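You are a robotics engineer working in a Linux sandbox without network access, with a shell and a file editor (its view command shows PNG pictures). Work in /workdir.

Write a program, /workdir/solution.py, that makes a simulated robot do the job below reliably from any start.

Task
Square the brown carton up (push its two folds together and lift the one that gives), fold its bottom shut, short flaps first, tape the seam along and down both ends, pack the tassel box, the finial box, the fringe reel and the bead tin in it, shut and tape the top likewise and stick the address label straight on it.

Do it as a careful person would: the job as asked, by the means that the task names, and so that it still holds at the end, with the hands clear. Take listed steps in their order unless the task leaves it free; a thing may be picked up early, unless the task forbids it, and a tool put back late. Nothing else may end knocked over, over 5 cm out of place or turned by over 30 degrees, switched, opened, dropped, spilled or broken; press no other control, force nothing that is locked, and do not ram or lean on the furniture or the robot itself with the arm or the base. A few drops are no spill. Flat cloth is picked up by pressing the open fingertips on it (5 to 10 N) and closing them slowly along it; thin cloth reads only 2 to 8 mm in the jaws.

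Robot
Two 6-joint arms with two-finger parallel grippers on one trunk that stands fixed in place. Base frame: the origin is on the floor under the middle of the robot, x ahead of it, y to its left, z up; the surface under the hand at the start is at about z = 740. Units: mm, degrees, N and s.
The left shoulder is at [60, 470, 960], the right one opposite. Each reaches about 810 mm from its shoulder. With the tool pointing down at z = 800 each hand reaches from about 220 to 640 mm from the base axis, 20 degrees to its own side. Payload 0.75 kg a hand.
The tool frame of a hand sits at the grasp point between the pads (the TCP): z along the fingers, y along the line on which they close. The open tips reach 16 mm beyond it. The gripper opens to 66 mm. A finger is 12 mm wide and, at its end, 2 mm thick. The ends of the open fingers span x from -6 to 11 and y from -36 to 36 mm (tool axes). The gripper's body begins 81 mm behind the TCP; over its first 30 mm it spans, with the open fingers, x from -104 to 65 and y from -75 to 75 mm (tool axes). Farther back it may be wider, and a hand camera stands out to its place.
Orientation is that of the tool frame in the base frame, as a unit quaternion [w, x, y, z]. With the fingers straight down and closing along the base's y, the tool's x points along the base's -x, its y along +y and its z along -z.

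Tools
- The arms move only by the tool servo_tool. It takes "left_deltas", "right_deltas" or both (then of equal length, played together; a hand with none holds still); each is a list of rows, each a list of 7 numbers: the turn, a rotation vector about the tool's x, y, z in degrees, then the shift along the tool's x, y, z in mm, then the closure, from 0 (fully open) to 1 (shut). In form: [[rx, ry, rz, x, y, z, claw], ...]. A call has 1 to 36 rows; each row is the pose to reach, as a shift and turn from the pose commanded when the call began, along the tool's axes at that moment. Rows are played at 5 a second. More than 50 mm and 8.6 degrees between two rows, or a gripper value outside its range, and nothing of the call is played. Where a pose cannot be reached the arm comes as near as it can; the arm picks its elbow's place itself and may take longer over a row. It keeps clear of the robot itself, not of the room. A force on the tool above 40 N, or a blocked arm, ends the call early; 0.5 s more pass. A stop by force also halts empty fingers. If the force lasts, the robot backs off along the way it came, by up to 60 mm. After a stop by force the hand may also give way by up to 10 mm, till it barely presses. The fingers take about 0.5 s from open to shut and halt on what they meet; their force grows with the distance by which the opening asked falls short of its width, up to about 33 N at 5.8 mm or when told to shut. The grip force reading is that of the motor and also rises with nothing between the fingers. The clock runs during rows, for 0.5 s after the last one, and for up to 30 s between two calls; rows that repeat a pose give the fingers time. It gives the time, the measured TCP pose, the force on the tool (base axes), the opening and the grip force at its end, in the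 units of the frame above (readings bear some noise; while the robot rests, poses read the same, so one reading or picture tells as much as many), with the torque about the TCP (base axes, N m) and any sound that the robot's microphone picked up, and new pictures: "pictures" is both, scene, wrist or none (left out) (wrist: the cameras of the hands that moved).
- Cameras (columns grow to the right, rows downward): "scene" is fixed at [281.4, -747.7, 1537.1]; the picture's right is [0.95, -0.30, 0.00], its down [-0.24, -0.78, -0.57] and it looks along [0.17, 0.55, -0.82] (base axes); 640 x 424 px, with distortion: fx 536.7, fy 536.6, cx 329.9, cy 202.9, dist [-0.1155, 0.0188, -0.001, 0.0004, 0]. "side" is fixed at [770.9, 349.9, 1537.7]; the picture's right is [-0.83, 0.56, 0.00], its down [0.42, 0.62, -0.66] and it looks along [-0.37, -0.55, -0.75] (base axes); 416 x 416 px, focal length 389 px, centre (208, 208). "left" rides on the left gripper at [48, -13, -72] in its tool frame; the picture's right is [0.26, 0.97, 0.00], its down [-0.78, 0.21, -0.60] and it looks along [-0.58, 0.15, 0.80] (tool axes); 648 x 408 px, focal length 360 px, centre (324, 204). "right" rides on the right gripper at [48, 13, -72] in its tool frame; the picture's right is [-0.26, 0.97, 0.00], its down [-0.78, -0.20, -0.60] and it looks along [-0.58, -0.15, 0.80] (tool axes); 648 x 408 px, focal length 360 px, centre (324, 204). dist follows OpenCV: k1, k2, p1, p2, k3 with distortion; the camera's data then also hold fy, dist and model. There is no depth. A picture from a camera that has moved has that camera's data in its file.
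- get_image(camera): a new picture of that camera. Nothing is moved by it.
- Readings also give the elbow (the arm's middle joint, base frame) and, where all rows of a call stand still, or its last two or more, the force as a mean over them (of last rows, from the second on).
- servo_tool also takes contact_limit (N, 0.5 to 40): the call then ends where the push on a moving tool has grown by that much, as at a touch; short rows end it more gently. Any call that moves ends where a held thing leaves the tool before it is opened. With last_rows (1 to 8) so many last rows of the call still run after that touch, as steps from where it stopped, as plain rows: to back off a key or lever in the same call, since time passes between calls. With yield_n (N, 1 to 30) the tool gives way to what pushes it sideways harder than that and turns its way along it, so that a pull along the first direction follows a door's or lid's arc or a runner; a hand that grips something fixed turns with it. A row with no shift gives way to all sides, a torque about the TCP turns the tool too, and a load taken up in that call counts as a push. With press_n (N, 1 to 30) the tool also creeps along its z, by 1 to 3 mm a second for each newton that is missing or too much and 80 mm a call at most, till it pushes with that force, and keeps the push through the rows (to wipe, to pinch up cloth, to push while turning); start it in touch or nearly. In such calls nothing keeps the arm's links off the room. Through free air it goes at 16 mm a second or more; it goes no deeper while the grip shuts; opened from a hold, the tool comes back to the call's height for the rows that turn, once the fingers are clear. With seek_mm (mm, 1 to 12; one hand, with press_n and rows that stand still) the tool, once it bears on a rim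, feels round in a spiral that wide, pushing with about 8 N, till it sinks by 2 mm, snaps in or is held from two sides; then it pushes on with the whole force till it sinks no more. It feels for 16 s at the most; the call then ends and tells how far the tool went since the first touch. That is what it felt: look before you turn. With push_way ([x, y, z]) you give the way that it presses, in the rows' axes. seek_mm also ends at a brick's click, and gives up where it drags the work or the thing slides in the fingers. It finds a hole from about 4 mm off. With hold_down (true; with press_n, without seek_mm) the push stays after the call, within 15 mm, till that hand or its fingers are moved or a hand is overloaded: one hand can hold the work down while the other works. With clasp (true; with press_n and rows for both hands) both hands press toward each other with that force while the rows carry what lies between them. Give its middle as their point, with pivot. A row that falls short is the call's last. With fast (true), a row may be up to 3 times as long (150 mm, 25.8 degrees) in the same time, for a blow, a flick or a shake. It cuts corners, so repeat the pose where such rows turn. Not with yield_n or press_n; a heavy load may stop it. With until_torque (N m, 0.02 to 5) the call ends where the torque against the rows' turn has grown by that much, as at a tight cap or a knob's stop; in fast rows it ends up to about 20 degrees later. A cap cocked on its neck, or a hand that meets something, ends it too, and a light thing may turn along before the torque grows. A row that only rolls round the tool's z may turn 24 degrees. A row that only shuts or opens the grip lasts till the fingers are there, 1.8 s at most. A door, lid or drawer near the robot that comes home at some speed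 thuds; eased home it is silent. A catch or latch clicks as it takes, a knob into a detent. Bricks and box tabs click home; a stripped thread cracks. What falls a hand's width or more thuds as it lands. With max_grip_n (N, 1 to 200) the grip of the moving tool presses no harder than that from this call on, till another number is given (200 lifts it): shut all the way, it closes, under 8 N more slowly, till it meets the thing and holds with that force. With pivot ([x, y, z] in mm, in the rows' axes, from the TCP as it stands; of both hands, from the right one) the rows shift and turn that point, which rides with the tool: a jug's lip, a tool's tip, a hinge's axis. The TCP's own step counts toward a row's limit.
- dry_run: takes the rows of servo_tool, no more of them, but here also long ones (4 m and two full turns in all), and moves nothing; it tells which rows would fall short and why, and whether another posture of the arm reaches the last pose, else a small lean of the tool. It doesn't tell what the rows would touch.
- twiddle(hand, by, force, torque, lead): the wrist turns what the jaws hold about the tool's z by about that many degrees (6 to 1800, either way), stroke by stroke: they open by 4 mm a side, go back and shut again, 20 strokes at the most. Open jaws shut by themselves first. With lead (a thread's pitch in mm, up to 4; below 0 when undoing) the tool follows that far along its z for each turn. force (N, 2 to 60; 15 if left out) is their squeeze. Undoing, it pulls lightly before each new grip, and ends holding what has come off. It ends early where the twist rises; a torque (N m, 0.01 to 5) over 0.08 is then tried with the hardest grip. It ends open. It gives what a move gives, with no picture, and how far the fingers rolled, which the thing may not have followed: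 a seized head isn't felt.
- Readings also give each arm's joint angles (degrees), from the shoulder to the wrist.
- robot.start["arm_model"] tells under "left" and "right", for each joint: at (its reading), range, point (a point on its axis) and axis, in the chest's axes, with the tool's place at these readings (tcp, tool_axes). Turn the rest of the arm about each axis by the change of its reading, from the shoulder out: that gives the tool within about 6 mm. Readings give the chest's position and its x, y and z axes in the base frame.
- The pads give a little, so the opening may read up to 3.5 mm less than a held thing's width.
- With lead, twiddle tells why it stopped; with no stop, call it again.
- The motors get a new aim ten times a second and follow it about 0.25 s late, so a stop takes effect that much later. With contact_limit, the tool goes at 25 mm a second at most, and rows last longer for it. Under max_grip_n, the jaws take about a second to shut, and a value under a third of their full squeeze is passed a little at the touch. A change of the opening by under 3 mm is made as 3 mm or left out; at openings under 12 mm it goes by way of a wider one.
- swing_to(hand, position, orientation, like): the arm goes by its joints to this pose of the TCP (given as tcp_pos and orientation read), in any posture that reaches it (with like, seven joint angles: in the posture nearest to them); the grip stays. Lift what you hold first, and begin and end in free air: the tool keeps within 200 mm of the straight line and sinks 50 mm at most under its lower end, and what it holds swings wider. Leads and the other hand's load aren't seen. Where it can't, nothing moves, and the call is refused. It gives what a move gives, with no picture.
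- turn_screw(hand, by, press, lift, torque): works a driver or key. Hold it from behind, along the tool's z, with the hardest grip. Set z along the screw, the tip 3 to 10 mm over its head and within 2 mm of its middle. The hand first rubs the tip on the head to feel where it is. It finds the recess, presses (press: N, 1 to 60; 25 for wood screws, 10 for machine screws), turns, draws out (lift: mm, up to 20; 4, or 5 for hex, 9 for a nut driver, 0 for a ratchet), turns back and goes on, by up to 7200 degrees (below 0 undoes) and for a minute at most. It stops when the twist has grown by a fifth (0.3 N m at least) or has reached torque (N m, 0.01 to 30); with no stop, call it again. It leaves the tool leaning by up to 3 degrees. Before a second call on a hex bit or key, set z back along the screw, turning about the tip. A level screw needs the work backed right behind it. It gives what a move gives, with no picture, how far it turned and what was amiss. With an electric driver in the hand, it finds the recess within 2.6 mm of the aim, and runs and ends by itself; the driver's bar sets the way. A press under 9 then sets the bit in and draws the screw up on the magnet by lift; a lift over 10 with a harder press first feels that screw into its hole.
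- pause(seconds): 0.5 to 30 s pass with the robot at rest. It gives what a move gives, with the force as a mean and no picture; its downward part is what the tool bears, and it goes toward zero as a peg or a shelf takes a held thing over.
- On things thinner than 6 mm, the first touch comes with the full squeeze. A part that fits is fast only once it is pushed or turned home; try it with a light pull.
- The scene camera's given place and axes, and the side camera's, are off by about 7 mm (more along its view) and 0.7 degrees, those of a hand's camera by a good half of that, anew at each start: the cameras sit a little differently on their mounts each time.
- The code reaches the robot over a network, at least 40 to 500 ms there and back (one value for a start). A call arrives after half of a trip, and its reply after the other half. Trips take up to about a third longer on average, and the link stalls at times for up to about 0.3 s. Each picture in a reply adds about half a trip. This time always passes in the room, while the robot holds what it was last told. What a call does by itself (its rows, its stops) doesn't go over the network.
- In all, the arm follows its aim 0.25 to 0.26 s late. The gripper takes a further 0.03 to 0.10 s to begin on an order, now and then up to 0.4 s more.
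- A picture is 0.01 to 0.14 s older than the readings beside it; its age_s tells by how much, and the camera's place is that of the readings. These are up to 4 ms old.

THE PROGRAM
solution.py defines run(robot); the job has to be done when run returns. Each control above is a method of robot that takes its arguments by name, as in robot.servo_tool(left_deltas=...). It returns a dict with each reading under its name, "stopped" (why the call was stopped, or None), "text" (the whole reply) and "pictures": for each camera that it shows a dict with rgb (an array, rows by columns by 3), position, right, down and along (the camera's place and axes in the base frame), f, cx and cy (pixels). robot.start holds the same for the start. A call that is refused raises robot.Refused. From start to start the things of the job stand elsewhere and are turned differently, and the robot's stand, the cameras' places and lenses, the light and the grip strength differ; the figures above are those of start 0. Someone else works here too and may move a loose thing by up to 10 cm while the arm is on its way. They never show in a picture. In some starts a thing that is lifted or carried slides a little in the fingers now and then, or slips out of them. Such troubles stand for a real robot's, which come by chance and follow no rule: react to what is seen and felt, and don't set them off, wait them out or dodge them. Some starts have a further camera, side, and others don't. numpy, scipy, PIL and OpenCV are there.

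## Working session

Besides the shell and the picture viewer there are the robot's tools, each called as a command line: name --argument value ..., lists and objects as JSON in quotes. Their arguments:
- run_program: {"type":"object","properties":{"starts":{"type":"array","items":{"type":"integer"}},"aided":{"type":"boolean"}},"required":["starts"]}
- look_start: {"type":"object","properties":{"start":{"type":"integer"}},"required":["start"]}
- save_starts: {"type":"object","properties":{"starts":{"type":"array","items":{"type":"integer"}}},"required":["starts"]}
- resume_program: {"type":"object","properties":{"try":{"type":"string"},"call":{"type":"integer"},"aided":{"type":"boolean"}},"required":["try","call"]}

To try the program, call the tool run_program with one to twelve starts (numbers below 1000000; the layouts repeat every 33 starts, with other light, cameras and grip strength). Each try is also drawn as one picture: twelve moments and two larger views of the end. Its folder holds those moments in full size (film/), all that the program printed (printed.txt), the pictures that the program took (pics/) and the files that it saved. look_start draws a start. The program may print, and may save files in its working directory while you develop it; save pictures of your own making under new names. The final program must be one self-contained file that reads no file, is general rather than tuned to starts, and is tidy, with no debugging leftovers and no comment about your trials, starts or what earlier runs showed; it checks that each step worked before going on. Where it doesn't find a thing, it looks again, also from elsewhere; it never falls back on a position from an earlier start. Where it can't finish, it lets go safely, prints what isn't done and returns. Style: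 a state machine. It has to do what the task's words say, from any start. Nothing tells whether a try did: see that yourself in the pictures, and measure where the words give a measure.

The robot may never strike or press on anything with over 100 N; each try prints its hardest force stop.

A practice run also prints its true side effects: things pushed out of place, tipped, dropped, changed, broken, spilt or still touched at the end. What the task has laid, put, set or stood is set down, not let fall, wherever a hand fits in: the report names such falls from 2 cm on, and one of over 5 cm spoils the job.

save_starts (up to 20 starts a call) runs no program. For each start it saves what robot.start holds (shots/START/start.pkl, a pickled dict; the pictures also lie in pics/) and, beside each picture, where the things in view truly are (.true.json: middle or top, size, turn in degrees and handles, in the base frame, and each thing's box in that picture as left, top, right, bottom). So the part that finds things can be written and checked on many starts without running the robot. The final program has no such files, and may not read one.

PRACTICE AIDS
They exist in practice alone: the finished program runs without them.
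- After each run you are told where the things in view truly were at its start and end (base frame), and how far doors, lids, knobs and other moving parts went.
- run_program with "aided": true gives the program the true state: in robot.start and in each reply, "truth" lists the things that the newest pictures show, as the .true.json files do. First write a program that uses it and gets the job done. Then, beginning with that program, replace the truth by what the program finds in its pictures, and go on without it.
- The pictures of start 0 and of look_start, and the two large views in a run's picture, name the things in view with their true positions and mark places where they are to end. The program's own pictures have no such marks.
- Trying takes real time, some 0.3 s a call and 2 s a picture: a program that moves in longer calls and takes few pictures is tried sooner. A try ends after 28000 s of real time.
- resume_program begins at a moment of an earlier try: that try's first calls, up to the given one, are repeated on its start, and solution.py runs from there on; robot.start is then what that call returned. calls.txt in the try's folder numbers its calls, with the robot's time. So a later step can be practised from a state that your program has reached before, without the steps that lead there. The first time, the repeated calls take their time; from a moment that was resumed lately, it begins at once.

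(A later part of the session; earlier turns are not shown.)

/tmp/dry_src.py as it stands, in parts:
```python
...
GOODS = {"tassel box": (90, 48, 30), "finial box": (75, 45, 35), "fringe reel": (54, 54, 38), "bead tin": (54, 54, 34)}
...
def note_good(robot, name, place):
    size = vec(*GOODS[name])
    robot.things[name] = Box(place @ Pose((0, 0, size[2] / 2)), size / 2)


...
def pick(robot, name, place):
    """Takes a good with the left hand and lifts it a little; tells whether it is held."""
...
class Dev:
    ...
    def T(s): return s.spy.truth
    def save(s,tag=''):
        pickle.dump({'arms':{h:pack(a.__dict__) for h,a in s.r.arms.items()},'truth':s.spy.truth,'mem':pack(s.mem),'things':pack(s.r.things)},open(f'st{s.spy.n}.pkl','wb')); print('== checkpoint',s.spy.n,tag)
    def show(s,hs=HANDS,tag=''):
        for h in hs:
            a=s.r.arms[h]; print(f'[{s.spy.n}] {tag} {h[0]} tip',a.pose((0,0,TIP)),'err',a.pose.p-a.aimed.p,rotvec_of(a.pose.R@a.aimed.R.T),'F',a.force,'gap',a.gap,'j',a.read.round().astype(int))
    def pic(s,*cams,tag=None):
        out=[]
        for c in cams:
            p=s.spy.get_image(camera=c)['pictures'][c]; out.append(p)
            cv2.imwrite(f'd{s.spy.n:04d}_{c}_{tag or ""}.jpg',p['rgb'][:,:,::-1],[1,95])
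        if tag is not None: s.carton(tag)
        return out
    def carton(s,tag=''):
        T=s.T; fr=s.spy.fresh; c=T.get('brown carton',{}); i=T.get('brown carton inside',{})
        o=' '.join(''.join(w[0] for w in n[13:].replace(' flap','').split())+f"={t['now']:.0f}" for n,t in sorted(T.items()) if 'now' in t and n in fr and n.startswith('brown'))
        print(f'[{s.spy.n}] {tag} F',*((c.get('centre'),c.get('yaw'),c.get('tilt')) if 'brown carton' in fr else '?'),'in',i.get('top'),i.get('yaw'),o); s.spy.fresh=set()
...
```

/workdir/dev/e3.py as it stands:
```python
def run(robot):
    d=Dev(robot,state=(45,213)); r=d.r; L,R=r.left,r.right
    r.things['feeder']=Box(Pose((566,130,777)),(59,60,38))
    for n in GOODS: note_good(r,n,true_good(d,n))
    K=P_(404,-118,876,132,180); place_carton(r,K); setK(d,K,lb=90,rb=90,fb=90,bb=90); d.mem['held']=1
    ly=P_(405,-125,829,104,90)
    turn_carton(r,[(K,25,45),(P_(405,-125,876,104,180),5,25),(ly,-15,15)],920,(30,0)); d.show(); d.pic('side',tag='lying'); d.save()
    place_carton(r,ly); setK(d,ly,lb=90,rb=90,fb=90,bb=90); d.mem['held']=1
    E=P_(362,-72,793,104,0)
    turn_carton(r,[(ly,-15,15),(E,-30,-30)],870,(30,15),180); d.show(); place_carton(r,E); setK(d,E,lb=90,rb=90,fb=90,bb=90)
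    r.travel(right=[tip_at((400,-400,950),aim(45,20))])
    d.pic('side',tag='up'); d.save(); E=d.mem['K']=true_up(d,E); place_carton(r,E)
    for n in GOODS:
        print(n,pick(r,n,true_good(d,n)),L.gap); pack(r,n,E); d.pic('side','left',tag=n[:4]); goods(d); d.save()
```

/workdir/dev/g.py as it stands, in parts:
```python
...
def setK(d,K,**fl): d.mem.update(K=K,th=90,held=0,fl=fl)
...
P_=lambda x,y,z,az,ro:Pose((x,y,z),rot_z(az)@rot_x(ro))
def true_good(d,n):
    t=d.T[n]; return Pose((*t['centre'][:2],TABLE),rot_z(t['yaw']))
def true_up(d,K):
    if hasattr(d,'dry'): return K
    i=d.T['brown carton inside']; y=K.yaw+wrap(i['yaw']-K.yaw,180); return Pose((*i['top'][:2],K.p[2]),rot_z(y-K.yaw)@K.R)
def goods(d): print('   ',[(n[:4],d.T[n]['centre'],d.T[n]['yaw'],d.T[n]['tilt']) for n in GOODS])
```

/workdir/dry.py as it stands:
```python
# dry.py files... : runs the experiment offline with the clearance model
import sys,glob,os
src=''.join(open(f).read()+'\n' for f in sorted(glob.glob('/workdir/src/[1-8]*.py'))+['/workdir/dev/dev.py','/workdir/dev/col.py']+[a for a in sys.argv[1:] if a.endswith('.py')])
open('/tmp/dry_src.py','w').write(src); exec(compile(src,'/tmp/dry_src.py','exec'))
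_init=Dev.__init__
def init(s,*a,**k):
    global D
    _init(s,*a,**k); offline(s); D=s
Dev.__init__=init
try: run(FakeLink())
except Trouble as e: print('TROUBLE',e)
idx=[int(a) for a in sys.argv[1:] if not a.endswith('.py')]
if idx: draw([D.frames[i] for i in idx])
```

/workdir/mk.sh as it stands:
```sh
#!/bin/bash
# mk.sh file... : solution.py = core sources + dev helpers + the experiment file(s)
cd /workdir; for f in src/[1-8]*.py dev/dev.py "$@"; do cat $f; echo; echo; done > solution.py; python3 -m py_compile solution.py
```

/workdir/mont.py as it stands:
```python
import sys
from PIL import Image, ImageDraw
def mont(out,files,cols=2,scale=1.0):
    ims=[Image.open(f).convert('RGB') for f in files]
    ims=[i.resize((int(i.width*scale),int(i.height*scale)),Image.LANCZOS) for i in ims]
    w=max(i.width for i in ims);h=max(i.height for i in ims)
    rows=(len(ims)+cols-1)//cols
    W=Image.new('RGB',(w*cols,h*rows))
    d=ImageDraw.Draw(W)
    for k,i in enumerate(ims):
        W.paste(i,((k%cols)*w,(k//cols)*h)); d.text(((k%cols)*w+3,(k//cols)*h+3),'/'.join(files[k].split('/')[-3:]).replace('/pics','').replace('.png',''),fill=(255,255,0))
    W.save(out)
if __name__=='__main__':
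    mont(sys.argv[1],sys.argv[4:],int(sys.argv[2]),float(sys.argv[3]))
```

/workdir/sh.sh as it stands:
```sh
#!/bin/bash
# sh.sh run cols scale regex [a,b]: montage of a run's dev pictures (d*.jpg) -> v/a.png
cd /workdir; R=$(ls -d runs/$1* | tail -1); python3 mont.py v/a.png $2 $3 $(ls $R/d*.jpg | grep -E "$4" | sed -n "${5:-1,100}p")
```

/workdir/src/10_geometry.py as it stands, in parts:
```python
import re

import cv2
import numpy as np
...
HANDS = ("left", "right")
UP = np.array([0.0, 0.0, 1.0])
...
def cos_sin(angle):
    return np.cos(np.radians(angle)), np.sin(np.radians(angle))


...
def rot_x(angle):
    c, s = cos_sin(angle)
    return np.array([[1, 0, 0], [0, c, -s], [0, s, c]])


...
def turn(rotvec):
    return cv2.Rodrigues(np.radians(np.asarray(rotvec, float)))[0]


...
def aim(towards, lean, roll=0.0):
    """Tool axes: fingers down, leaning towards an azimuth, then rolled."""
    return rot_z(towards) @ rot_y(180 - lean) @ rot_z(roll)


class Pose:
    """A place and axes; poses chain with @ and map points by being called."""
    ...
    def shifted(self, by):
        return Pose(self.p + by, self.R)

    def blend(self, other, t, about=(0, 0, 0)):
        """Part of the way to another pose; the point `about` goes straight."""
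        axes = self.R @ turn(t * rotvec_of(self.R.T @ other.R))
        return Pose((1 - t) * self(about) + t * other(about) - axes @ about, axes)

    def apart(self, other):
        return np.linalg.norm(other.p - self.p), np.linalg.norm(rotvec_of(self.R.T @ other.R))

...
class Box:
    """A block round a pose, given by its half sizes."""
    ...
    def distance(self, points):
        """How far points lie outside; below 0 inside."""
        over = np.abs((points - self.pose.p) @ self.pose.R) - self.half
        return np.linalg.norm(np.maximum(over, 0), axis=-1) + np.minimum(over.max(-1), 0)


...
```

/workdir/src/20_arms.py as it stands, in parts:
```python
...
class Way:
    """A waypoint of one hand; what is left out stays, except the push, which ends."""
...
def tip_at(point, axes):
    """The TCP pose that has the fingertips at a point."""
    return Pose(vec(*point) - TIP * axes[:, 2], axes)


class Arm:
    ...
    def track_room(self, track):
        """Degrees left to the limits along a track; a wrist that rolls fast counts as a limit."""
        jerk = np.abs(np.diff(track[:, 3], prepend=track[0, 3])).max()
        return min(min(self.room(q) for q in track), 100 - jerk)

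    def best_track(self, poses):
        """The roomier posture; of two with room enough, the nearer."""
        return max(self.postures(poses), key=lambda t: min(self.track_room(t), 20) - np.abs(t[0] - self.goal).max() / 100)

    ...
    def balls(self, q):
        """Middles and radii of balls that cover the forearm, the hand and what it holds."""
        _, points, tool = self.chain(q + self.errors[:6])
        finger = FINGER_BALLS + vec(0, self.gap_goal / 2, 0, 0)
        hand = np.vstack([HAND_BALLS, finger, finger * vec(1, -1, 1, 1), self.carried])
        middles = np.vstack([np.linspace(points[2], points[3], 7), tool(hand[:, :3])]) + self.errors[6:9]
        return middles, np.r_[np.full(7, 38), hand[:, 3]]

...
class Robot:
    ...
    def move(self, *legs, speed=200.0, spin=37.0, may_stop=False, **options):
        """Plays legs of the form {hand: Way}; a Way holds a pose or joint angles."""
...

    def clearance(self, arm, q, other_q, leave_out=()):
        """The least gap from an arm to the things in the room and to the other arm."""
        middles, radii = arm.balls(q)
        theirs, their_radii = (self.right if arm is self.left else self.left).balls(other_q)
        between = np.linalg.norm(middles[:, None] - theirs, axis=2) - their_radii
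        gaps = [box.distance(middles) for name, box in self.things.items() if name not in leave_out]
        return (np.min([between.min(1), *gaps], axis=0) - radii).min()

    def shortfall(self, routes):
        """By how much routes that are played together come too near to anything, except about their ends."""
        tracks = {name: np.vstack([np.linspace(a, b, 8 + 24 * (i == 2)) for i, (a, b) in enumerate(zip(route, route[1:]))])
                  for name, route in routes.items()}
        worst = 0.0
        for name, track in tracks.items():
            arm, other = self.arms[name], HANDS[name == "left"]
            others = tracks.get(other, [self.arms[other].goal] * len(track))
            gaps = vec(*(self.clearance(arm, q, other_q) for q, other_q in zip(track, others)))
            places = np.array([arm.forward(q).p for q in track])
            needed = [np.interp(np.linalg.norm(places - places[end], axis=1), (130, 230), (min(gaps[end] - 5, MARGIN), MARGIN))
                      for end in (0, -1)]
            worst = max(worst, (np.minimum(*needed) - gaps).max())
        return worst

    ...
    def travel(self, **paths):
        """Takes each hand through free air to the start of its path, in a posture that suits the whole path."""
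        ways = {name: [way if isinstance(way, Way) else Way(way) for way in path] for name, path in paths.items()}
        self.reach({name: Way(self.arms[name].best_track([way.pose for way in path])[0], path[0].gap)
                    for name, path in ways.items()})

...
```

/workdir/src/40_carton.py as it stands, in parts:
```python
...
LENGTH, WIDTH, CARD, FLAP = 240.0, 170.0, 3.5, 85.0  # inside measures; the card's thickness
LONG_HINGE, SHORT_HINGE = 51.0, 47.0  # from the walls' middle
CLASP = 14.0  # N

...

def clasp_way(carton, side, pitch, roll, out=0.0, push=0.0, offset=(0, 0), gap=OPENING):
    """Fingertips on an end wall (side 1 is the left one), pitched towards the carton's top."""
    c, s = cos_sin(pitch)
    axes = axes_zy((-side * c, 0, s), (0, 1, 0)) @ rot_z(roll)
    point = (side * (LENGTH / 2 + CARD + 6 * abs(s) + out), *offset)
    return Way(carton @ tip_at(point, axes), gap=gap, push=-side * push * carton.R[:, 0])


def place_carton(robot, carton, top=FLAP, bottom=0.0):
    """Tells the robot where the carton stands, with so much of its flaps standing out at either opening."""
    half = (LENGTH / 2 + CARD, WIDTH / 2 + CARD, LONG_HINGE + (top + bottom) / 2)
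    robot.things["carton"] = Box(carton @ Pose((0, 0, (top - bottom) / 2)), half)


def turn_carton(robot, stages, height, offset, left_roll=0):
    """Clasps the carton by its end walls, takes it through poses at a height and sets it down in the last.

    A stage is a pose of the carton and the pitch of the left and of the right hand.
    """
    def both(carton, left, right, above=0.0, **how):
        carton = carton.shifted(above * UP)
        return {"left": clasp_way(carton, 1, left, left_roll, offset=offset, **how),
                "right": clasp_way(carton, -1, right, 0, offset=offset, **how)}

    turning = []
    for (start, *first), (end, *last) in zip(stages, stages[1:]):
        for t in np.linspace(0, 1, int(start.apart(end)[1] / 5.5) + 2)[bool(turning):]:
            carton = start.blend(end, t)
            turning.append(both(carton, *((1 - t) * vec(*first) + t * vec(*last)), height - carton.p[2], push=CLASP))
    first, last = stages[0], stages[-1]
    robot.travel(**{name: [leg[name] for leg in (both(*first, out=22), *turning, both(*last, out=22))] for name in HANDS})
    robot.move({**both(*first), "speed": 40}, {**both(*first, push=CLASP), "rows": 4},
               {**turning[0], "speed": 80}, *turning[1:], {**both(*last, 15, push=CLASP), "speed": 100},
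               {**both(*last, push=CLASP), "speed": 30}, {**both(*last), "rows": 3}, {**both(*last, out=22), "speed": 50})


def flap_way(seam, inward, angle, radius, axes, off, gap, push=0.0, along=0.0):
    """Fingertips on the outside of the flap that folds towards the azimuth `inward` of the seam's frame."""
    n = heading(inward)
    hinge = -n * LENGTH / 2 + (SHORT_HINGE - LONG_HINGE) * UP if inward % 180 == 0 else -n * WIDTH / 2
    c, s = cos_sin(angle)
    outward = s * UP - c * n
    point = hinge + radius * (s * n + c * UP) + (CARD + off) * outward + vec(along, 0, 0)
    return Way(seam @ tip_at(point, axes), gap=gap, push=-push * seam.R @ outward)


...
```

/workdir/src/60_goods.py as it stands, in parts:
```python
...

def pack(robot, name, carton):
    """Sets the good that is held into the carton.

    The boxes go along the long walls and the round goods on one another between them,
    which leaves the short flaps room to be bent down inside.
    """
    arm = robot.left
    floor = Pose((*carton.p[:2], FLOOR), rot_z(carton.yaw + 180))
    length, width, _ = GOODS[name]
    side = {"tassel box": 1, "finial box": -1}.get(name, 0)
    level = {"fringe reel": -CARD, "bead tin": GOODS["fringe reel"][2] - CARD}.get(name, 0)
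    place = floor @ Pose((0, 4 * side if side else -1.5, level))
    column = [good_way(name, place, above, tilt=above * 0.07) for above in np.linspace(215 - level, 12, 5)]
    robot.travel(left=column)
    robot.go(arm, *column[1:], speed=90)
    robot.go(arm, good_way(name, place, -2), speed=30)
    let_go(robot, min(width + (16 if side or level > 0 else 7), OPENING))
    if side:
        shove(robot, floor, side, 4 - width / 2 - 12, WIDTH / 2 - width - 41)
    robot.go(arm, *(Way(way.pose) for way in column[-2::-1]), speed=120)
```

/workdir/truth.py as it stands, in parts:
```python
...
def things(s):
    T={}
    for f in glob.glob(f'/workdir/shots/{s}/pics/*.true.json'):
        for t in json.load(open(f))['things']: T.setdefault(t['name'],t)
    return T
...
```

```bash
cd /workdir; sed -i 's/^def pack(robot/def stow(robot/' src/60_goods.py; sed -i 's/ pack(r,n,E)/ stow(r,n,E)/; s/(E,-30,-30)\],870,(30,15)/(E,-40,-30)],870,(20,20)/' dev/e3.py; time python3 dry.py dev/g.py dev/e3.py
```

```text
~214 rows 23 room {'l': 38, 'l5': 10, 'r': 13, 'r5': 81} 
~215 rows 2 room {'l': 53, 'l5': 0} 
~216 rows 6 room {'l': 47, 'l5': 21, 'r': 13, 'r5': 99} 
~218 rows 46 room {'l': 23, 'l5': 24, 'r': 14, 'r5': 75} 
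   j [ 36  46 107 -56 -73 -69] [ -2  44 112  88  89 -66]
~219 rows 20 room {'l': 28, 'l5': 10, 'r': 22, 'r5': 89} 
~220 rows 5 room {'l': 45, 'l5': 2} 
~221 rows 20 room {'l': 21, 'l5': 15, 'r': 22, 'r5': 89} 
~223 rows 40 room {'l': 20, 'l5': 20, 'r': 23, 'r5': 63} 
   j [  49   23  128  131   28 -152] [  11   33  117   71   64 -146]
~224 rows 13 room {'r': 36, 'r5': 52} 
~225 rows 20 room {'l': 9, 'l5': 28} 
~226 rows 4 room {'l': 8, 'l5': 45} 
~227 rows 6 room {'l': 8, 'l5': 45} 
~228 rows 3 room {'l': 8, 'l5': 48} 
tassel box False 0.0
~229 rows 21 room {'l': 9, 'l5': 56} 
~230 rows 12 room {'l': 13, 'l5': 55} l.rail/ft:6@7 l.rail/fw:10@11
~231 rows 3 room {'l': 11, 'l5': 56} l.rail/fw:6@1 l.rail/ft:6@1
~232 rows 4 room {'l': 11, 'l5': 56} l.rail/fw:6@1 l.rail/ft:6@1
~233 rows 7 room {'l': 13, 'l5': 57} l.rail/bt:5@6 l.rail/ft:7@0 l.rail/fw:9@0
~234 rows 16 room {'l': 9, 'l5': 57} l.rail/bt:5@0 l.rail/ft:9@8 l.rail/bw:10@10 l.rail/fw:11@12
~235 rows 10 room {'l': 21, 'l5': 55} l.rail/ft:6@0
    [('tass', [300.0, 361.0, 755.0], -180.0, 0), ('fini', [437.0, 223.0, 757.0], -154.0, 0), ('frin', [416.0, 369.0, 759.0], 60.0, 0), ('bead', [343.0, 252.0, 757.0], -142.0, 0)]
~236 rows 23 room {'l': 36, 'l5': 47} 
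~237 rows 4 room {'l': 36, 'l5': 41} 
~238 rows 6 room {'l': 36, 'l5': 41} 
~239 rows 3 room {'l': 39, 'l5': 43} 
finial box False 0.0
~240 rows 23 room {'l': 36, 'l5': 49} 
~241 rows 12 room {'l': 14, 'l5': 55} l.rail/bt:6@10
~242 rows 3 room {'l': 12, 'l5': 56} l.rail/bw:6@2 l.rail/bt:6@2
~243 rows 4 room {'l': 12, 'l5': 56} l.rail/bw:6@3 l.rail/bt:6@3
~244 rows 7 room {'l': 13, 'l5': 55} l.rail/ft:5@6 l.rail/bt:7@0
~245 rows 16 room {'l': 12, 'l5': 50} l.rail/ft:5@0 l.rail/bt:9@7 l.rail/fw:10@9 l.rail/bw:10@11
~246 rows 10 room {'l': 21, 'l5': 55} l.rail/bt:6@0
    [('tass', [300.0, 361.0, 755.0], -180.0, 0), ('fini', [437.0, 223.0, 757.0], -154.0, 0), ('frin', [416.0, 369.0, 759.0], 60.0, 0), ('bead', [343.0, 252.0, 757.0], -142.0, 0)]
~247 rows 22 room {'l': 37, 'l5': 35} 
~248 rows 4 room {'l': 47, 'l5': 27} 
~249 rows 6 room {'l': 47, 'l5': 27} 
~250 rows 3 room {'l': 51, 'l5': 30} 
fringe reel False 0.0
~251 rows 22 room {'l': 36, 'l5': 37} 
~252 rows 12 room {'l': 14, 'l5': 55} l.rail/bt:8@7 l.rail/ft:11@8
~253 rows 3 room {'l': 12, 'l5': 56} l.rail/bt:8@0 l.rail/bw:9@2 l.rail/ft:12@2 l.rail/fw:12@2
~254 rows 4 room {'l': 12, 'l5': 56} l.rail/bw:9@3 l.rail/bt:9@3 l.rail/fw:11@0 l.rail/ft:11@0
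~255 rows 12 room {'l': 15, 'l5': 55} l.rail/bt:8@0 l.rail/ft:12@3
    [('tass', [300.0, 361.0, 755.0], -180.0, 0), ('fini', [437.0, 223.0, 757.0], -154.0, 0), ('frin', [416.0, 369.0, 759.0], 60.0, 0), ('bead', [343.0, 252.0, 757.0], -142.0, 0)]
~256 rows 18 room {'l': 37, 'l5': 29} 
~257 rows 4 room {'l': 49, 'l5': 20} 
~258 rows 6 room {'l': 49, 'l5': 20} 
~259 rows 3 room {'l': 49, 'l5': 23} 
bead tin False 0.0
~260 rows 18 room {'l': 34, 'l5': 31} 
~261 rows 12 room {'l': 17, 'l5': 60} l.rail/bt:8@9 l.rail/ft:12@11
~262 rows 3 room {'l': 15, 'l5': 60} l.rail/bt:8@0 l.rail/ft:12@2
~263 rows 4 room {'l': 15, 'l5': 60} l.rail/bt:8@0 l.rail/ft:12@3
~264 rows 9 room {'l': 18, 'l5': 60} l.rail/bt:8@0 l.rail/ft:12@2
    [('tass', [300.0, 361.0, 755.0], -180.0, 0), ('fini', [437.0, 223.0, 757.0], -154.0, 0), ('frin', [416.0, 369.0, 759.0], 60.0, 0), ('bead', [343.0, 252.0, 757.0], -142.0, 0)]
real	0m6.776s
user	0m6.935s
sys	0m0.044s
```

```bash
cd /workdir; ./mk.sh dev/g.py dev/e3.py
```

```text
(no output)
```

resume_program --try "045_start18" --call 213 --aided true

```text
start 18: the program crashed; ended at 472 s after 4 calls; force stops 1, the hardest at 44 N; side effects: order right bottom is still touched; picture: runs/046_start18/film.png
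truly, at the start (base frame, mm): brown carton middle [435.0, -115.0, 742.0], turned -90.0 degrees; tassel box middle [305.0, 103.0, 755.0], turned 164.0 degrees; brown carton inside top [390.0, -115.0, 828.0], turned -90.0 degrees; finial box middle [437.0, 223.0, 757.0], turned -154.0 degrees; fringe reel middle [431.0, 52.0, 759.0], turned 13.0 degrees; bead tin middle [343.0, 252.0, 757.0], turned -142.0 degrees; address label middle [540.0, 130.0, 815.0], turned -90.0 degrees; brown carton front bottom flap middle [341.0, -115.0, 742.0], turned to 0.0 degrees (shut 90.0, open 0.0); brown carton left wall middle [435.0, -80.0, 749.0], turned to 2.0 degrees (shut 90.0, open 0.0); brown carton left bottom flap middle [345.0, -80.0, 749.0], turned to 0.0 degrees (shut 90.0, open 0.0); brown carton back wall middle [435.0, -285.0, 752.0], turned to 178.0 degrees (shut 90.0, open 0.0); brown carton back bottom flap middle [341.0, -285.0, 752.0], turned to 0.0 degrees (shut 90.0, open 0.0); brown carton left top flap middle [525.0, -80.0, 749.0], turned to 0.0 degrees (shut 90.0, open 0.0); brown carton front top flap middle [529.0, -115.0, 742.0], turned to 0.0 degrees (shut 90.0, open 0.0); brown carton back top flap middle [529.0, -285.0, 752.0], turned to 0.0 degrees (shut 90.0, open 0.0); label feeder middle [566.0, 130.0, 777.0], turned -90.0 degrees
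truly, at the end (base frame, mm): brown carton middle [337.0, -143.0, 876.0], turned -75.0 degrees; tassel box middle [300.0, 361.0, 755.0], turned -180.0 degrees; brown carton inside top [421.0, -120.0, 921.0], turned -75.0 degrees; finial box middle [437.0, 223.0, 757.0], turned -154.0 degrees; fringe reel middle [416.0, 369.0, 759.0], turned 60.0 degrees; bead tin middle [343.0, 252.0, 757.0], turned -142.0 degrees; address label middle [540.0, 130.0, 815.0], turned -90.0 degrees; brown carton left wall middle [390.0, -4.0, 876.0], turned to 88.4 degrees (shut 90.0, open 0.0); brown carton left bottom flap middle [400.0, -46.0, 923.0], turned to 90.0 degrees (shut 90.0, open 0.0); brown carton right bottom flap middle [443.0, -198.0, 923.0], turned to 90.0 degrees (shut 90.0, open 0.0); brown carton right wall middle [454.0, -240.0, 876.0], turned to 88.4 degrees (shut 90.0, open 0.0); brown carton left top flap middle [390.0, -4.0, 787.0], turned to -0.0 degrees (shut 90.0, open 0.0); brown carton front bottom flap middle [379.0, -131.0, 927.0], turned to 90.2 degrees (shut 90.0, open 0.0); brown carton back bottom flap middle [465.0, -113.0, 927.0], turned to 90.3 degrees (shut 90.0, open 0.0); brown carton right top flap middle [453.0, -240.0, 786.0], turned to 0.0 degrees (shut 90.0, open 0.0); brown carton back wall middle [506.0, -102.0, 876.0], turned to 91.6 degrees (shut 90.0, open 0.0)
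truly, parts that move: brown carton front bottom flap turns from 90 (shut) to 0 (open) degrees: 0 at the start, 0 to 90.3 on the way, 90.2 at the end; brown carton left wall turns from 90 (shut) to 0 (open) degrees: 2 at the start, 2 to 88.4 on the way, 88.4 at the end; brown carton left bottom flap turns from 90 (shut) to 0 (open) degrees: 0 at the start, 0 to 90.1 on the way, 90 at the end; brown carton back wall turns from 90 (shut) to 0 (open) degrees: 178 at the start, 91.6 to 178 on the way, 91.6 at the end; brown carton back bottom flap turns from 90 (shut) to 0 (open) degrees: 0 at the start, 0 to 90.3 on the way, 90.3 at the end; brown carton left top flap turns from 90 (shut) to 0 (open) degrees: 0 at the start, 0 to 0 on the way, -0 at the end; brown carton front top flap turns from 90 (shut) to 0 (open) degrees: 0 at the start, 0 to 0 on the way, 0 at the end; brown carton back top flap turns from 90 (shut) to 0 (open) degrees: 0 at the start, 0 to 2.8 on the way, 2.2 at the end
   ! 217 servo_tool ['stopped in row 36 (right hand): the force on the tool passed its limit at 44 N (the readings are from after the stop); the commanded pose is now the measured one']
Traceback (most recent call last):
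  File "solution.py", line 927, in run
    turn_carton(r,[(K,25,45),(P_(405,-125,876,104,180),5,25),(ly,-15,15)],920,(30,0)); d.show(); d.pic('side',tag='lying'); d.save()
    ~~~~~~~~~~~^^^^^^^^^^^^^^^^^^^^^^^^^^^^^^^^^^^^^^^^^^^^^^^^^^^^^^^^^^^^^^^^^^^^^^
  File "solution.py", line 532, in turn_carton
    robot.move({**both(*first), "speed": 40}, {**both(*first, push=CLASP), "rows": 4},
    ~~~~~~~~~~^^^^^^^^^^^^^^^^^^^^^^^^^^^^^^^^^^^^^^^^^^^^^^^^^^^^^^^^^^^^^^^^^^^^^^^^
  File "solution.py", line 407, in move
    raise Trouble(reply["stopped"])
<run_path>.Trouble: stopped in row 36 (right hand): the force on the tool passed its limit at 44 N (the readings are from after the stop); the commanded pose is now the measured one
```

```bash
cd /workdir; ./sh.sh 046 4 0.6 "side|left"
```

```text
ls: cannot access 'runs/046_start18/d*.jpg': No such file or directory
Traceback (most recent call last):
  File "/workdir/mont.py", line 14, in <module>
    mont(sys.argv[1],sys.argv[4:],int(sys.argv[2]),float(sys.argv[3]))
    ~~~~^^^^^^^^^^^^^^^^^^^^^^^^^^^^^^^^^^^^^^^^^^^^^^^^^^^^^^^^^^^^^^
  File "/workdir/mont.py", line 6, in mont
    w=max(i.width for i in ims);h=max(i.height for i in ims)
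ValueError: max() iterable argument is empty
```

View /workdir/v/a.png

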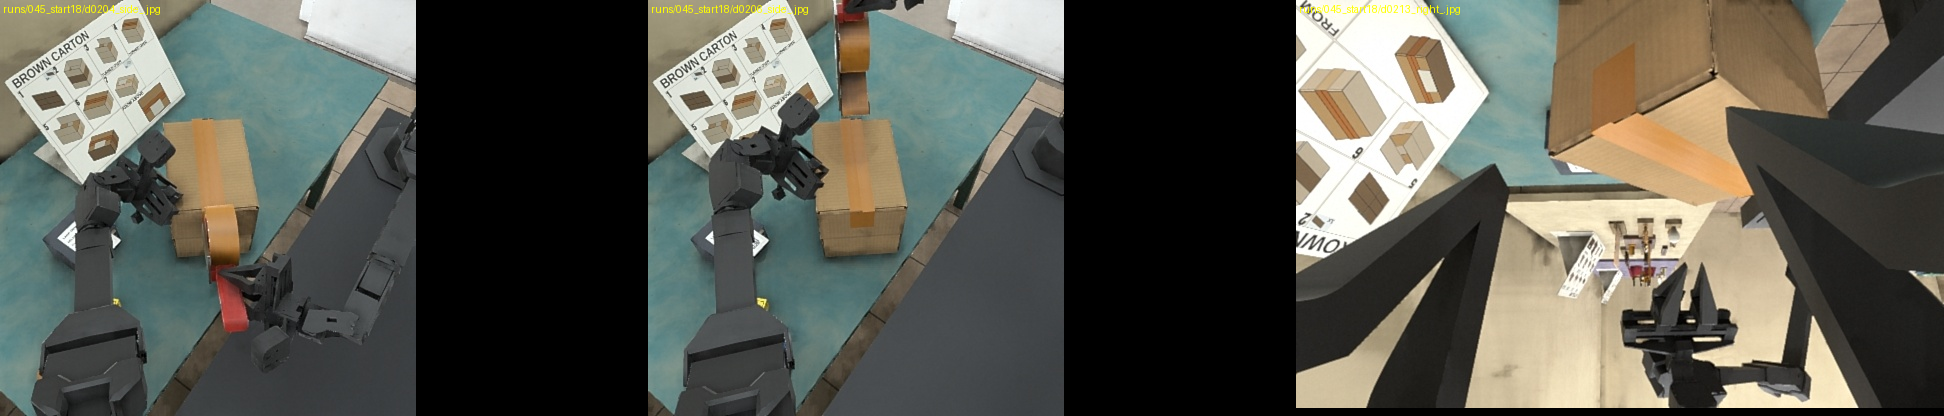

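```bash
cd /workdir; ls runs/046_start18/film; tail -6 runs/046_start18/calls.txt; python3 mont.py v/a.png 3 0.7 $(ls runs/046_start18/film/* | tail -6)
```

```text
00_392s.png
01_392s.png
02_417s.png
03_417s.png
04_417s.png
05_441s.png
06_441s.png
07_464s.png
08_464s.png
09_464s.png
10_472s.png
11_472s.png
212 455.1 s servo_tool
213 455.2 s get_image
214 461.1 s servo_tool
215 462.3 s swing_to
216 464.1 s servo_tool
217 472.1 s servo_tool
```

View /workdir/v/a.png

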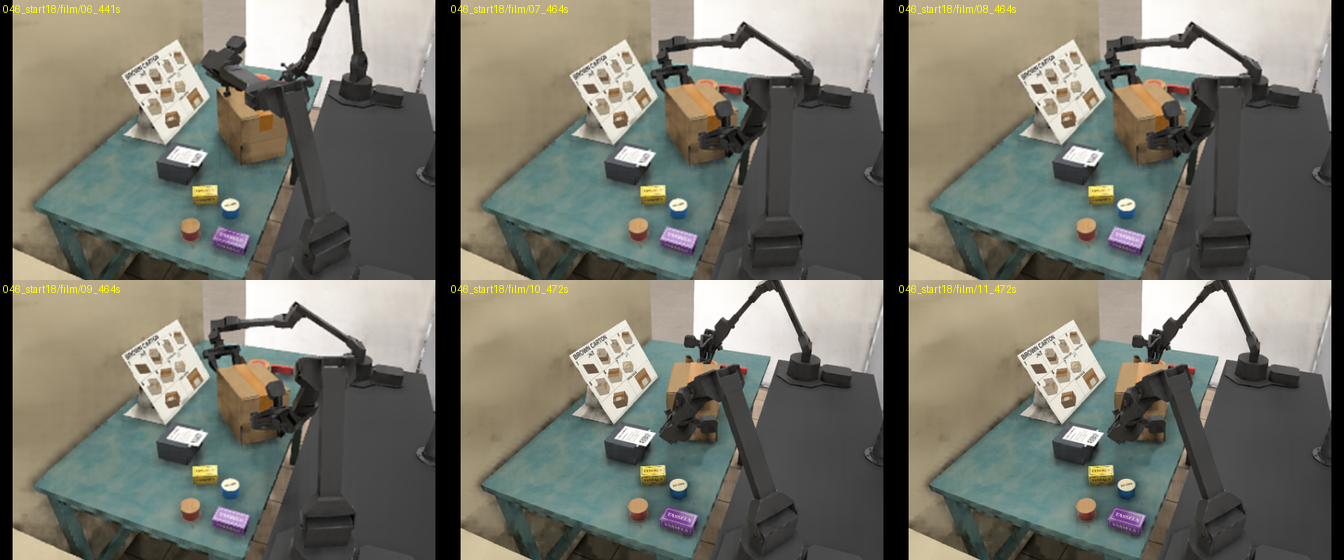

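```bash
cd /workdir; python3 -c "
from PIL import Image
im=Image.open('runs/046_start18/film.png'); print(im.size); w,h=im.size; im.crop((0,int(h*0.55),w,h)).save('v/a.png')"; cat runs/024_start18/printed.txt | cut -c1-220; cat runs/038_start18/printed.txt | cut -c1-200 | head
```

```text
(1280, 1000)
[115] ready F [361.0, -154.0, 742.0] -91.0 0 in [316.0, -153.0, 828.0] -91.0 bb=0 bt=0 bw=106 fb=0 ft=0 lb=0 lt=-0 lw=74 rb=0 rt=0 rw=74
== checkpoint 115 
[116]  l tip [371.3 -50.9 836. ] err [8.3 5.  2.2] [-0.3 -0.1  1. ] F [-6.9 19.5  8.7] gap 65.6 j [ 50  51 102 -25 -65 -80]
[116]  r tip [ 358.7 -301.3  834.2] err [ 0.1 -2.3  0.3] [ 0.3 -0.1 -0.4] F [  3.3 -10.5   3.5] gap 66.0 j [ -9  45 139  96  89 -93]
[117] clasp F [363.0, -174.0, 742.0] -93.0 0 in [316.0, -153.0, 828.0] -91.0 bb=0 bt=0 bw=90 fb=0 lb=0 lt=-0 lw=90 rb=0 rt=0 rw=90
[118]  l tip [387.2  16.9 925.4] err [ 4.3  2.7 -3.3] [0.2 0.2 0.6] F [ 6.3  1.8 -8.9] gap 65.6 j [ 41  32 116 -37 -63 -72]
[118]  r tip [ 381.8 -233.9  928.9] err [ 3.2 -4.9  0. ] [ 0.2  0.1 -0.7] F [ -2.9 -10.3  -6.6] gap 66.0 j [  7  23 141 112  82 -74]
[119] lift F [382.0, -107.0, 834.0] -91.0 1 in [338.0, -105.0, 920.0] -91.0 bb=0 bt=0 bw=91 fb=0 lb=0 lt=-0 lw=89 rb=0 rt=0 rw=89
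== checkpoint 119 
[120]  l tip [408.8  17.5 911.5] err [ 1.2  3.3 -3.1] [ 0.2 -0.1  0.2] F [-9.7 15.2  1.8] gap 66.0 j [ 34  33 102 -73 -54  43]
[120]  r tip [ 411.1 -233.5  919.4] err [ 3.3 -4.6  0.4] [ 0.3  0.1 -0.7] F [-7.9 -9.1  3.1] gap 66.0 j [  5  22 122  84  73  39]
[122] turned F [316.0, -107.0, 916.0] -89.0 91 in [403.0, -104.0, 960.0] -89.0 bb=0 bt=0 bw=91 lb=0 lt=-0 lw=89 rb=0 rt=0 rw=89
== checkpoint 122 
[123]  l tip [409.4  16.5 875.7] err [1.9 2.4 1.8] [-0.3 -0.1 -0.2] F [-8.6 16.2  5.8] gap 66.0 j [ 34  39 101 -70 -57  37]
[123]  r tip [ 412.7 -233.8  880.5] err [ 4.8 -4.9  2.2] [ 0.6 -0.3 -0.9] F [ -5.6 -11.5   4.3] gap 66.0 j [  5  28 122  86  72  31]
[124] down F [317.0, -107.0, 878.0] -89.0 90 in [404.0, -105.0, 922.0] -89.0 bb=0 bt=0 bw=92 lb=0 lt=-0 lw=88 rb=0 rt=0 rw=88
[127] off F [314.0, -106.0, 876.0] -90.0 90 in [401.0, -105.0, 921.0] -90.0 bb=0 bw=91 lb=0 lt=-0 lw=89 rb=0 rt=0 rw=89
== checkpoint 127 
[164] moved F [321.0, -165.0, 876.0] -51.0 90 in [389.0, -111.0, 921.0] -51.0 bb=-1 bw=92 fb=-1 lb=84 lt=-0 lw=88 rb=88 rt=0 rw=88
== checkpoint 164 
[172] held F [284.0, -241.0, 876.0] -28.0 90 in [324.0, -164.0, 921.0] -28.0 bb=23 bt=-2 bw=92 fb=49 lb=89 lt=-0 lw=88 rb=88 rw=88
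== checkpoint 172 
[177]  r tip [ 417.5 -551.9 1084.7] err [-1.1  1.6 -3.3] [ 0.3  0.  -0. ] F [-0.2 -0.2 -9.8] gap 21.8 j [ -22  -22  113 -162  -60  -32]
Traceback (most recent call last):
  File "solution.py", line 284, in swing
    reply = self.link.swing_to(hand=arm.name, position=pose.p.tolist(), orientation=to_quaternion(pose.R),
  File "solution.py", line 509, in f
```

View /workdir/v/a.png

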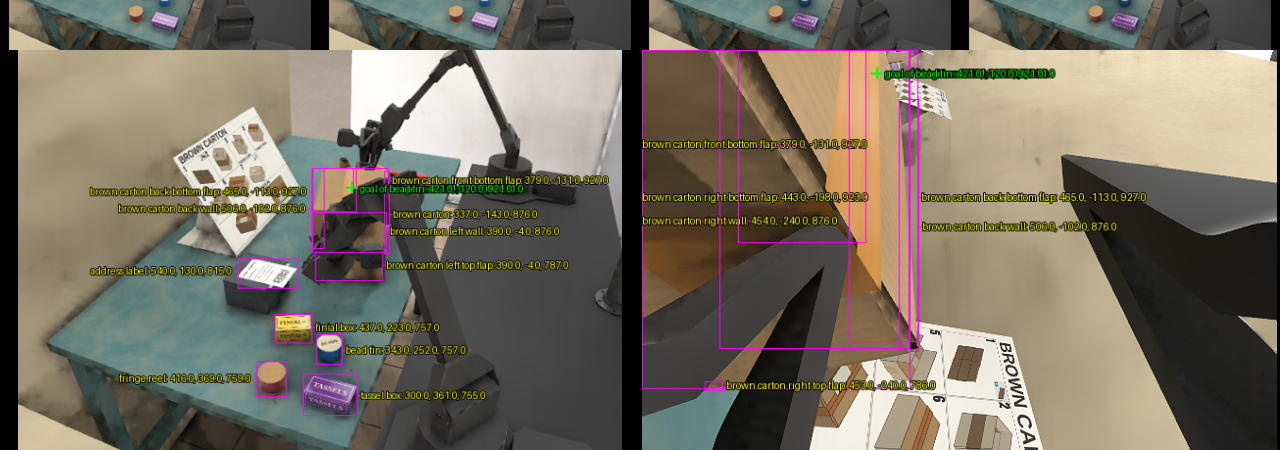

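```bash
cd /workdir; python3 - <<'E'
s=open('src/40_carton.py').read()
i=s.index('def clasp_way('); j=s.index('def place_carton(')
s=s[:i]+s[j:]
i=s.index('def turn_carton('); j=s.index('def flap_way(')
s=s[:i]+'''def turn_carton(robot, stages, height, twist, spot, gap, say=None):
    """Clasps the carton by its end walls, takes it through the stages at a height and sets it down in the last.

    The fingertips, a gap apart, bear on a spot (y, z) of each wall, twisted about the carton's x.
    The spot is best above the carton's middle in the last stage, so that its weight helps the turn.
    """
    def way(arm, carton, pitch, roll, out=0.0, push=0.0):
        point = (-arm.side * (LENGTH / 2 + CARD + 6 * cos_sin(pitch)[1] + out), *spot)
        axes = rot_x(twist) @ aim(90 - 90 * arm.side, 90 - pitch, roll)
        return Way(carton @ tip_at(point, axes), gap=gap, push=arm.side * push * carton.R[:, 0])

    def worth(arm, style):
        track = arm.best_track([way(arm, carton, *style).pose for carton in (first, *lifted[::2], last)])
        free = min(robot.clearance(arm, q, None, leave_out=("carton",)) for q in track)
        return min(arm.track_room(track), free + 5, np.abs(track[:, 4]).min() - 5, 15) - abs(style[0] - 25) / 10

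    def both(carton, **how):
        return {name: way(arm, carton, *styles[name], **how) for name, arm in robot.arms.items()}

    first, last = stages[0], stages[-1]
    lifted = [start.blend(end, t) for start, end in zip(stages, stages[1:])
              for t in np.linspace(0, 1, int(start.apart(end)[1] / 5.5) + 2)[start is not first:]]
    lifted = [Pose((*carton.p[:2], height), carton.R) for carton in lifted]
    styles = {name: max(product((12, 25, 35, 45), (0, 180)), key=lambda style: worth(arm, style))
              for name, arm in robot.arms.items()}
    turning = [both(carton, push=CLASP) for carton in lifted]
    if say: print(styles,[worth(a,styles[n]) for n,a in robot.arms.items()])
    robot.travel(**{name: [leg[name] for leg in (both(first, out=22), *turning, both(last))] for name in HANDS})
    legs=[{**both(first), "speed": 40}, {**both(first, push=CLASP), "rows": 4},
               {**turning[0], "speed": 80}, *turning[1:], {**both(last.shifted(15 * UP), push=CLASP), "speed": 100},
               {**both(last, push=CLASP), "speed": 30}, {**both(last), "rows": 3}, {**both(last, out=22), "speed": 50}]
    if say:
        for a,b in ((0,3),(3,-12),(-12,-4)): robot.move(*legs[a:b]); say(str(b))
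        legs=legs[-4:]
    robot.move(*legs)


'''+s[j:]
s=s.replace("CLASP = 14.0","CLASP = 18.0")
open('src/40_carton.py','w').write(s)
s=open('src/10_geometry.py').read()
s=s.replace("import re\n","import re\nfrom itertools import product\n")
open('src/10_geometry.py','w').write(s)
s=open('src/20_arms.py').read()
i=s.index('    def clearance('); j=s.index('    def shortfall(')
s=s[:i]+'''    def clearance(self, arm, q, other_q=None, leave_out=()):
        """The least gap from an arm to the things in the room and to the other arm, if its joints are given."""
        middles, radii = arm.balls(q)
        gaps = [box.distance(middles) for name, box in self.things.items() if name not in leave_out]
        if other_q is not None:
            theirs, their_radii = (self.right if arm is self.left else self.left).balls(other_q)
            gaps.append((np.linalg.norm(middles[:, None] - theirs, axis=2) - their_radii).min(1))
        return (np.min(gaps, axis=0) - radii).min()

'''+s[j:]
open('src/20_arms.py','w').write(s)
E
cat > dev/e3.py <<'E'
def run(robot):
    d=Dev(robot,state=(45,213)); r=d.r; L,R=r.left,r.right
    r.things['feeder']=Box(Pose((566,130,777)),(59,60,38))
    for n in GOODS: note_good(r,n,true_good(d,n))
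    def say(t):
        if hasattr(d,'dry'): return
        d.show(); d.pic('side',tag=t); print('    ',d.T['brown carton'].get('axes'))
    K=P_(404,-118,876,132,180); place_carton(r,K); setK(d,K,lb=90,rb=90,fb=90,bb=90); d.mem['held']=1
    ly=P_(405,-125,829,104,90)
    turn_carton(r,[K,P_(405,-125,876,104,180),ly],925,-135,(20,14),22,say); d.show(); d.pic('side',tag='lying'); d.save()
    if not hasattr(d,'dry') and d.T['brown carton']['tilt']>20: return
    place_carton(r,ly); setK(d,ly,lb=90,rb=90,fb=90,bb=90); d.mem['held']=1
    E=P_(362,-72,793,104,0)
    turn_carton(r,[ly,E],870,-45,(0,32),22,say); d.show(); place_carton(r,E); setK(d,E,lb=90,rb=90,fb=90,bb=90)
    r.travel(right=[tip_at((400,-400,950),aim(45,20))])
    d.pic('side',tag='up'); d.save(); E=d.mem['K']=true_up(d,E); place_carton(r,E)
    if not hasattr(d,'dry') and abs(d.T['brown carton']['centre'][2]-793)>5: return
    for n in GOODS:
        print(n,pick(r,n,true_good(d,n)),L.gap); stow(r,n,E); d.pic('side','left',tag=n[:4]); goods(d); d.save()
E
time python3 dry.py dev/g.py dev/e3.py | head -24
```

```text
{'left': (25, 0), 'right': (35, 180)} [15.0, np.float64(-10.932469580978903)]
TROUBLE the right arm cannot reach [ 497. -239.  895.]
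real	0m0.751s
user	0m0.766s
sys	0m0.081s
```

```bash
cd /workdir; python3 - <<'E'
s=open('src/40_carton.py').read()
s=s.replace("height, twist, spot, gap, say=None","height, twists, spot, gap, say=None").replace("def way(arm, carton, pitch, roll, out","def way(arm, carton, pitch, roll, twist, out").replace("product((12, 25, 35, 45), (0, 180))","product((12, 25, 35, 45), (0, 180), twists)")
s=s.replace("twisted about the carton's x.","with one of the twists about the carton's x.")
open('src/40_carton.py','w').write(s)
s=open('dev/e3.py').read()
s=s.replace("925,-135,","925,range(-225,-89,22),").replace("870,-45,","870,range(-110,21,22),")
open('dev/e3.py','w').write(s)
E
time python3 dry.py dev/g.py dev/e3.py | head -24
```

```text
{'left': (25, 0, -159), 'right': (25, 180, -203)} [15.0, np.float64(14.114630265226765)]
~214 rows 21 room {'l': 38, 'l5': 10, 'r': 11, 'r5': 81} 
~215 rows 2 room {'l': 51, 'l5': 0} 
~216 rows 7 room {'l': 45, 'l5': 19, 'r': 11, 'r5': 98} 
~217 rows 11 room {'l': 42, 'l5': 25, 'r': 12, 'r5': 95} 
~218 rows 15 room {'l': 42, 'l5': 24, 'r': 24, 'r5': 70} 
~219 rows 8 room {'l': 47, 'l5': 24, 'r': 34, 'r5': 76} 
~220 rows 14 room {'l': 31, 'l5': 45, 'r': 18, 'r5': 92} r.rail/table:11@7
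   j [ 55  38 121   4 -59 -73] [  0  52 113 100  95 -95]
{'left': (25, 180, 0), 'right': (25, 180, -66)} [np.float64(10.000000000000114), 15.0]
~221 rows 24 room {'l': 36, 'l5': 10, 'r': 18, 'r5': 88} r.d405/table:8@16 r.rail/table:11@0
~222 rows 7 room {'l': 40, 'l5': 1} 
~223 rows 27 room {'l': 14, 'l5': 13, 'r': 21, 'r5': 88} 
~224 rows 10 room {'l': 12, 'l5': 77, 'r': 21, 'r5': 86} 
~225 rows 9 room {'l': 21, 'l5': 57, 'r': 29, 'r5': 68} 
~226 rows 8 room {'l': 41, 'l5': 37, 'r': 45, 'r5': 66} 
~227 rows 13 room {'l': 34, 'l5': 39, 'r': 30, 'r5': 71} 
   j [ 43  28 130 140  49  14] [  9  40 128 105  75 -55]
~228 rows 17 room {'r': 33, 'r5': 52} 
~230 rows 42 room {'l': 9, 'l5': 49} 
~231 rows 4 room {'l': 8, 'l5': 45} 
~232 rows 6 room {'l': 8, 'l5': 45} 
~233 rows 3 room {'l': 8, 'l5': 48} 
tassel box False 0.0
real	0m7.663s
user	0m7.817s
sys	0m0.047s
```

```bash
cd /workdir; sed -i 's/min(arm.track_room(track), free + 5, np.abs(track\[:, 4\]).min() - 5, 15)/min(arm.track_room(track), free * 0.7, np.abs(track[:, 4]).min() - 5, 15)/' src/40_carton.py; python3 dry.py dev/g.py dev/e3.py | head -18; ./mk.sh dev/g.py dev/e3.py
```

```text
{'left': (25, 0, -159), 'right': (45, 180, -181)} [15.0, 13.0]
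~214 rows 22 room {'l': 38, 'l5': 10, 'r': 16, 'r5': 80} 
~215 rows 2 room {'l': 51, 'l5': 0} 
~216 rows 7 room {'l': 45, 'l5': 19, 'r': 16, 'r5': 96} 
~217 rows 11 room {'l': 42, 'l5': 25, 'r': 17, 'r5': 93} 
~218 rows 15 room {'l': 42, 'l5': 24, 'r': 27, 'r5': 47} 
~219 rows 8 room {'l': 47, 'l5': 24, 'r': 41, 'r5': 48} 
~220 rows 14 room {'l': 31, 'l5': 45, 'r': 28, 'r5': 78} 
   j [ 55  38 121   4 -59 -73] [  4  42 132 124  86 -85]
{'left': (35, 0, -22), 'right': (25, 180, -66)} [np.float64(5.398256844383996), 15.0]
~221 rows 29 room {'l': 18, 'l5': 59, 'r': 21, 'r5': 86} 
~222 rows 10 room {'l': 16, 'l5': 71, 'r': 21, 'r5': 86} 
~223 rows 9 room {'l': 24, 'l5': 40, 'r': 29, 'r5': 68} 
~224 rows 8 room {'l': 48, 'l5': 16, 'r': 45, 'r5': 66} 
~225 rows 13 room {'l': 45, 'l5': 19, 'r': 30, 'r5': 71} l.rail/platform:5@12
   j [ 52  23 132 -12 -33 -21] [  9  40 128 105  75 -55]
~226 rows 17 room {'r': 33, 'r5': 52} 
~227 rows 7 room {'l': 45, 'l5': 10} l.rail/platform:7@0
```

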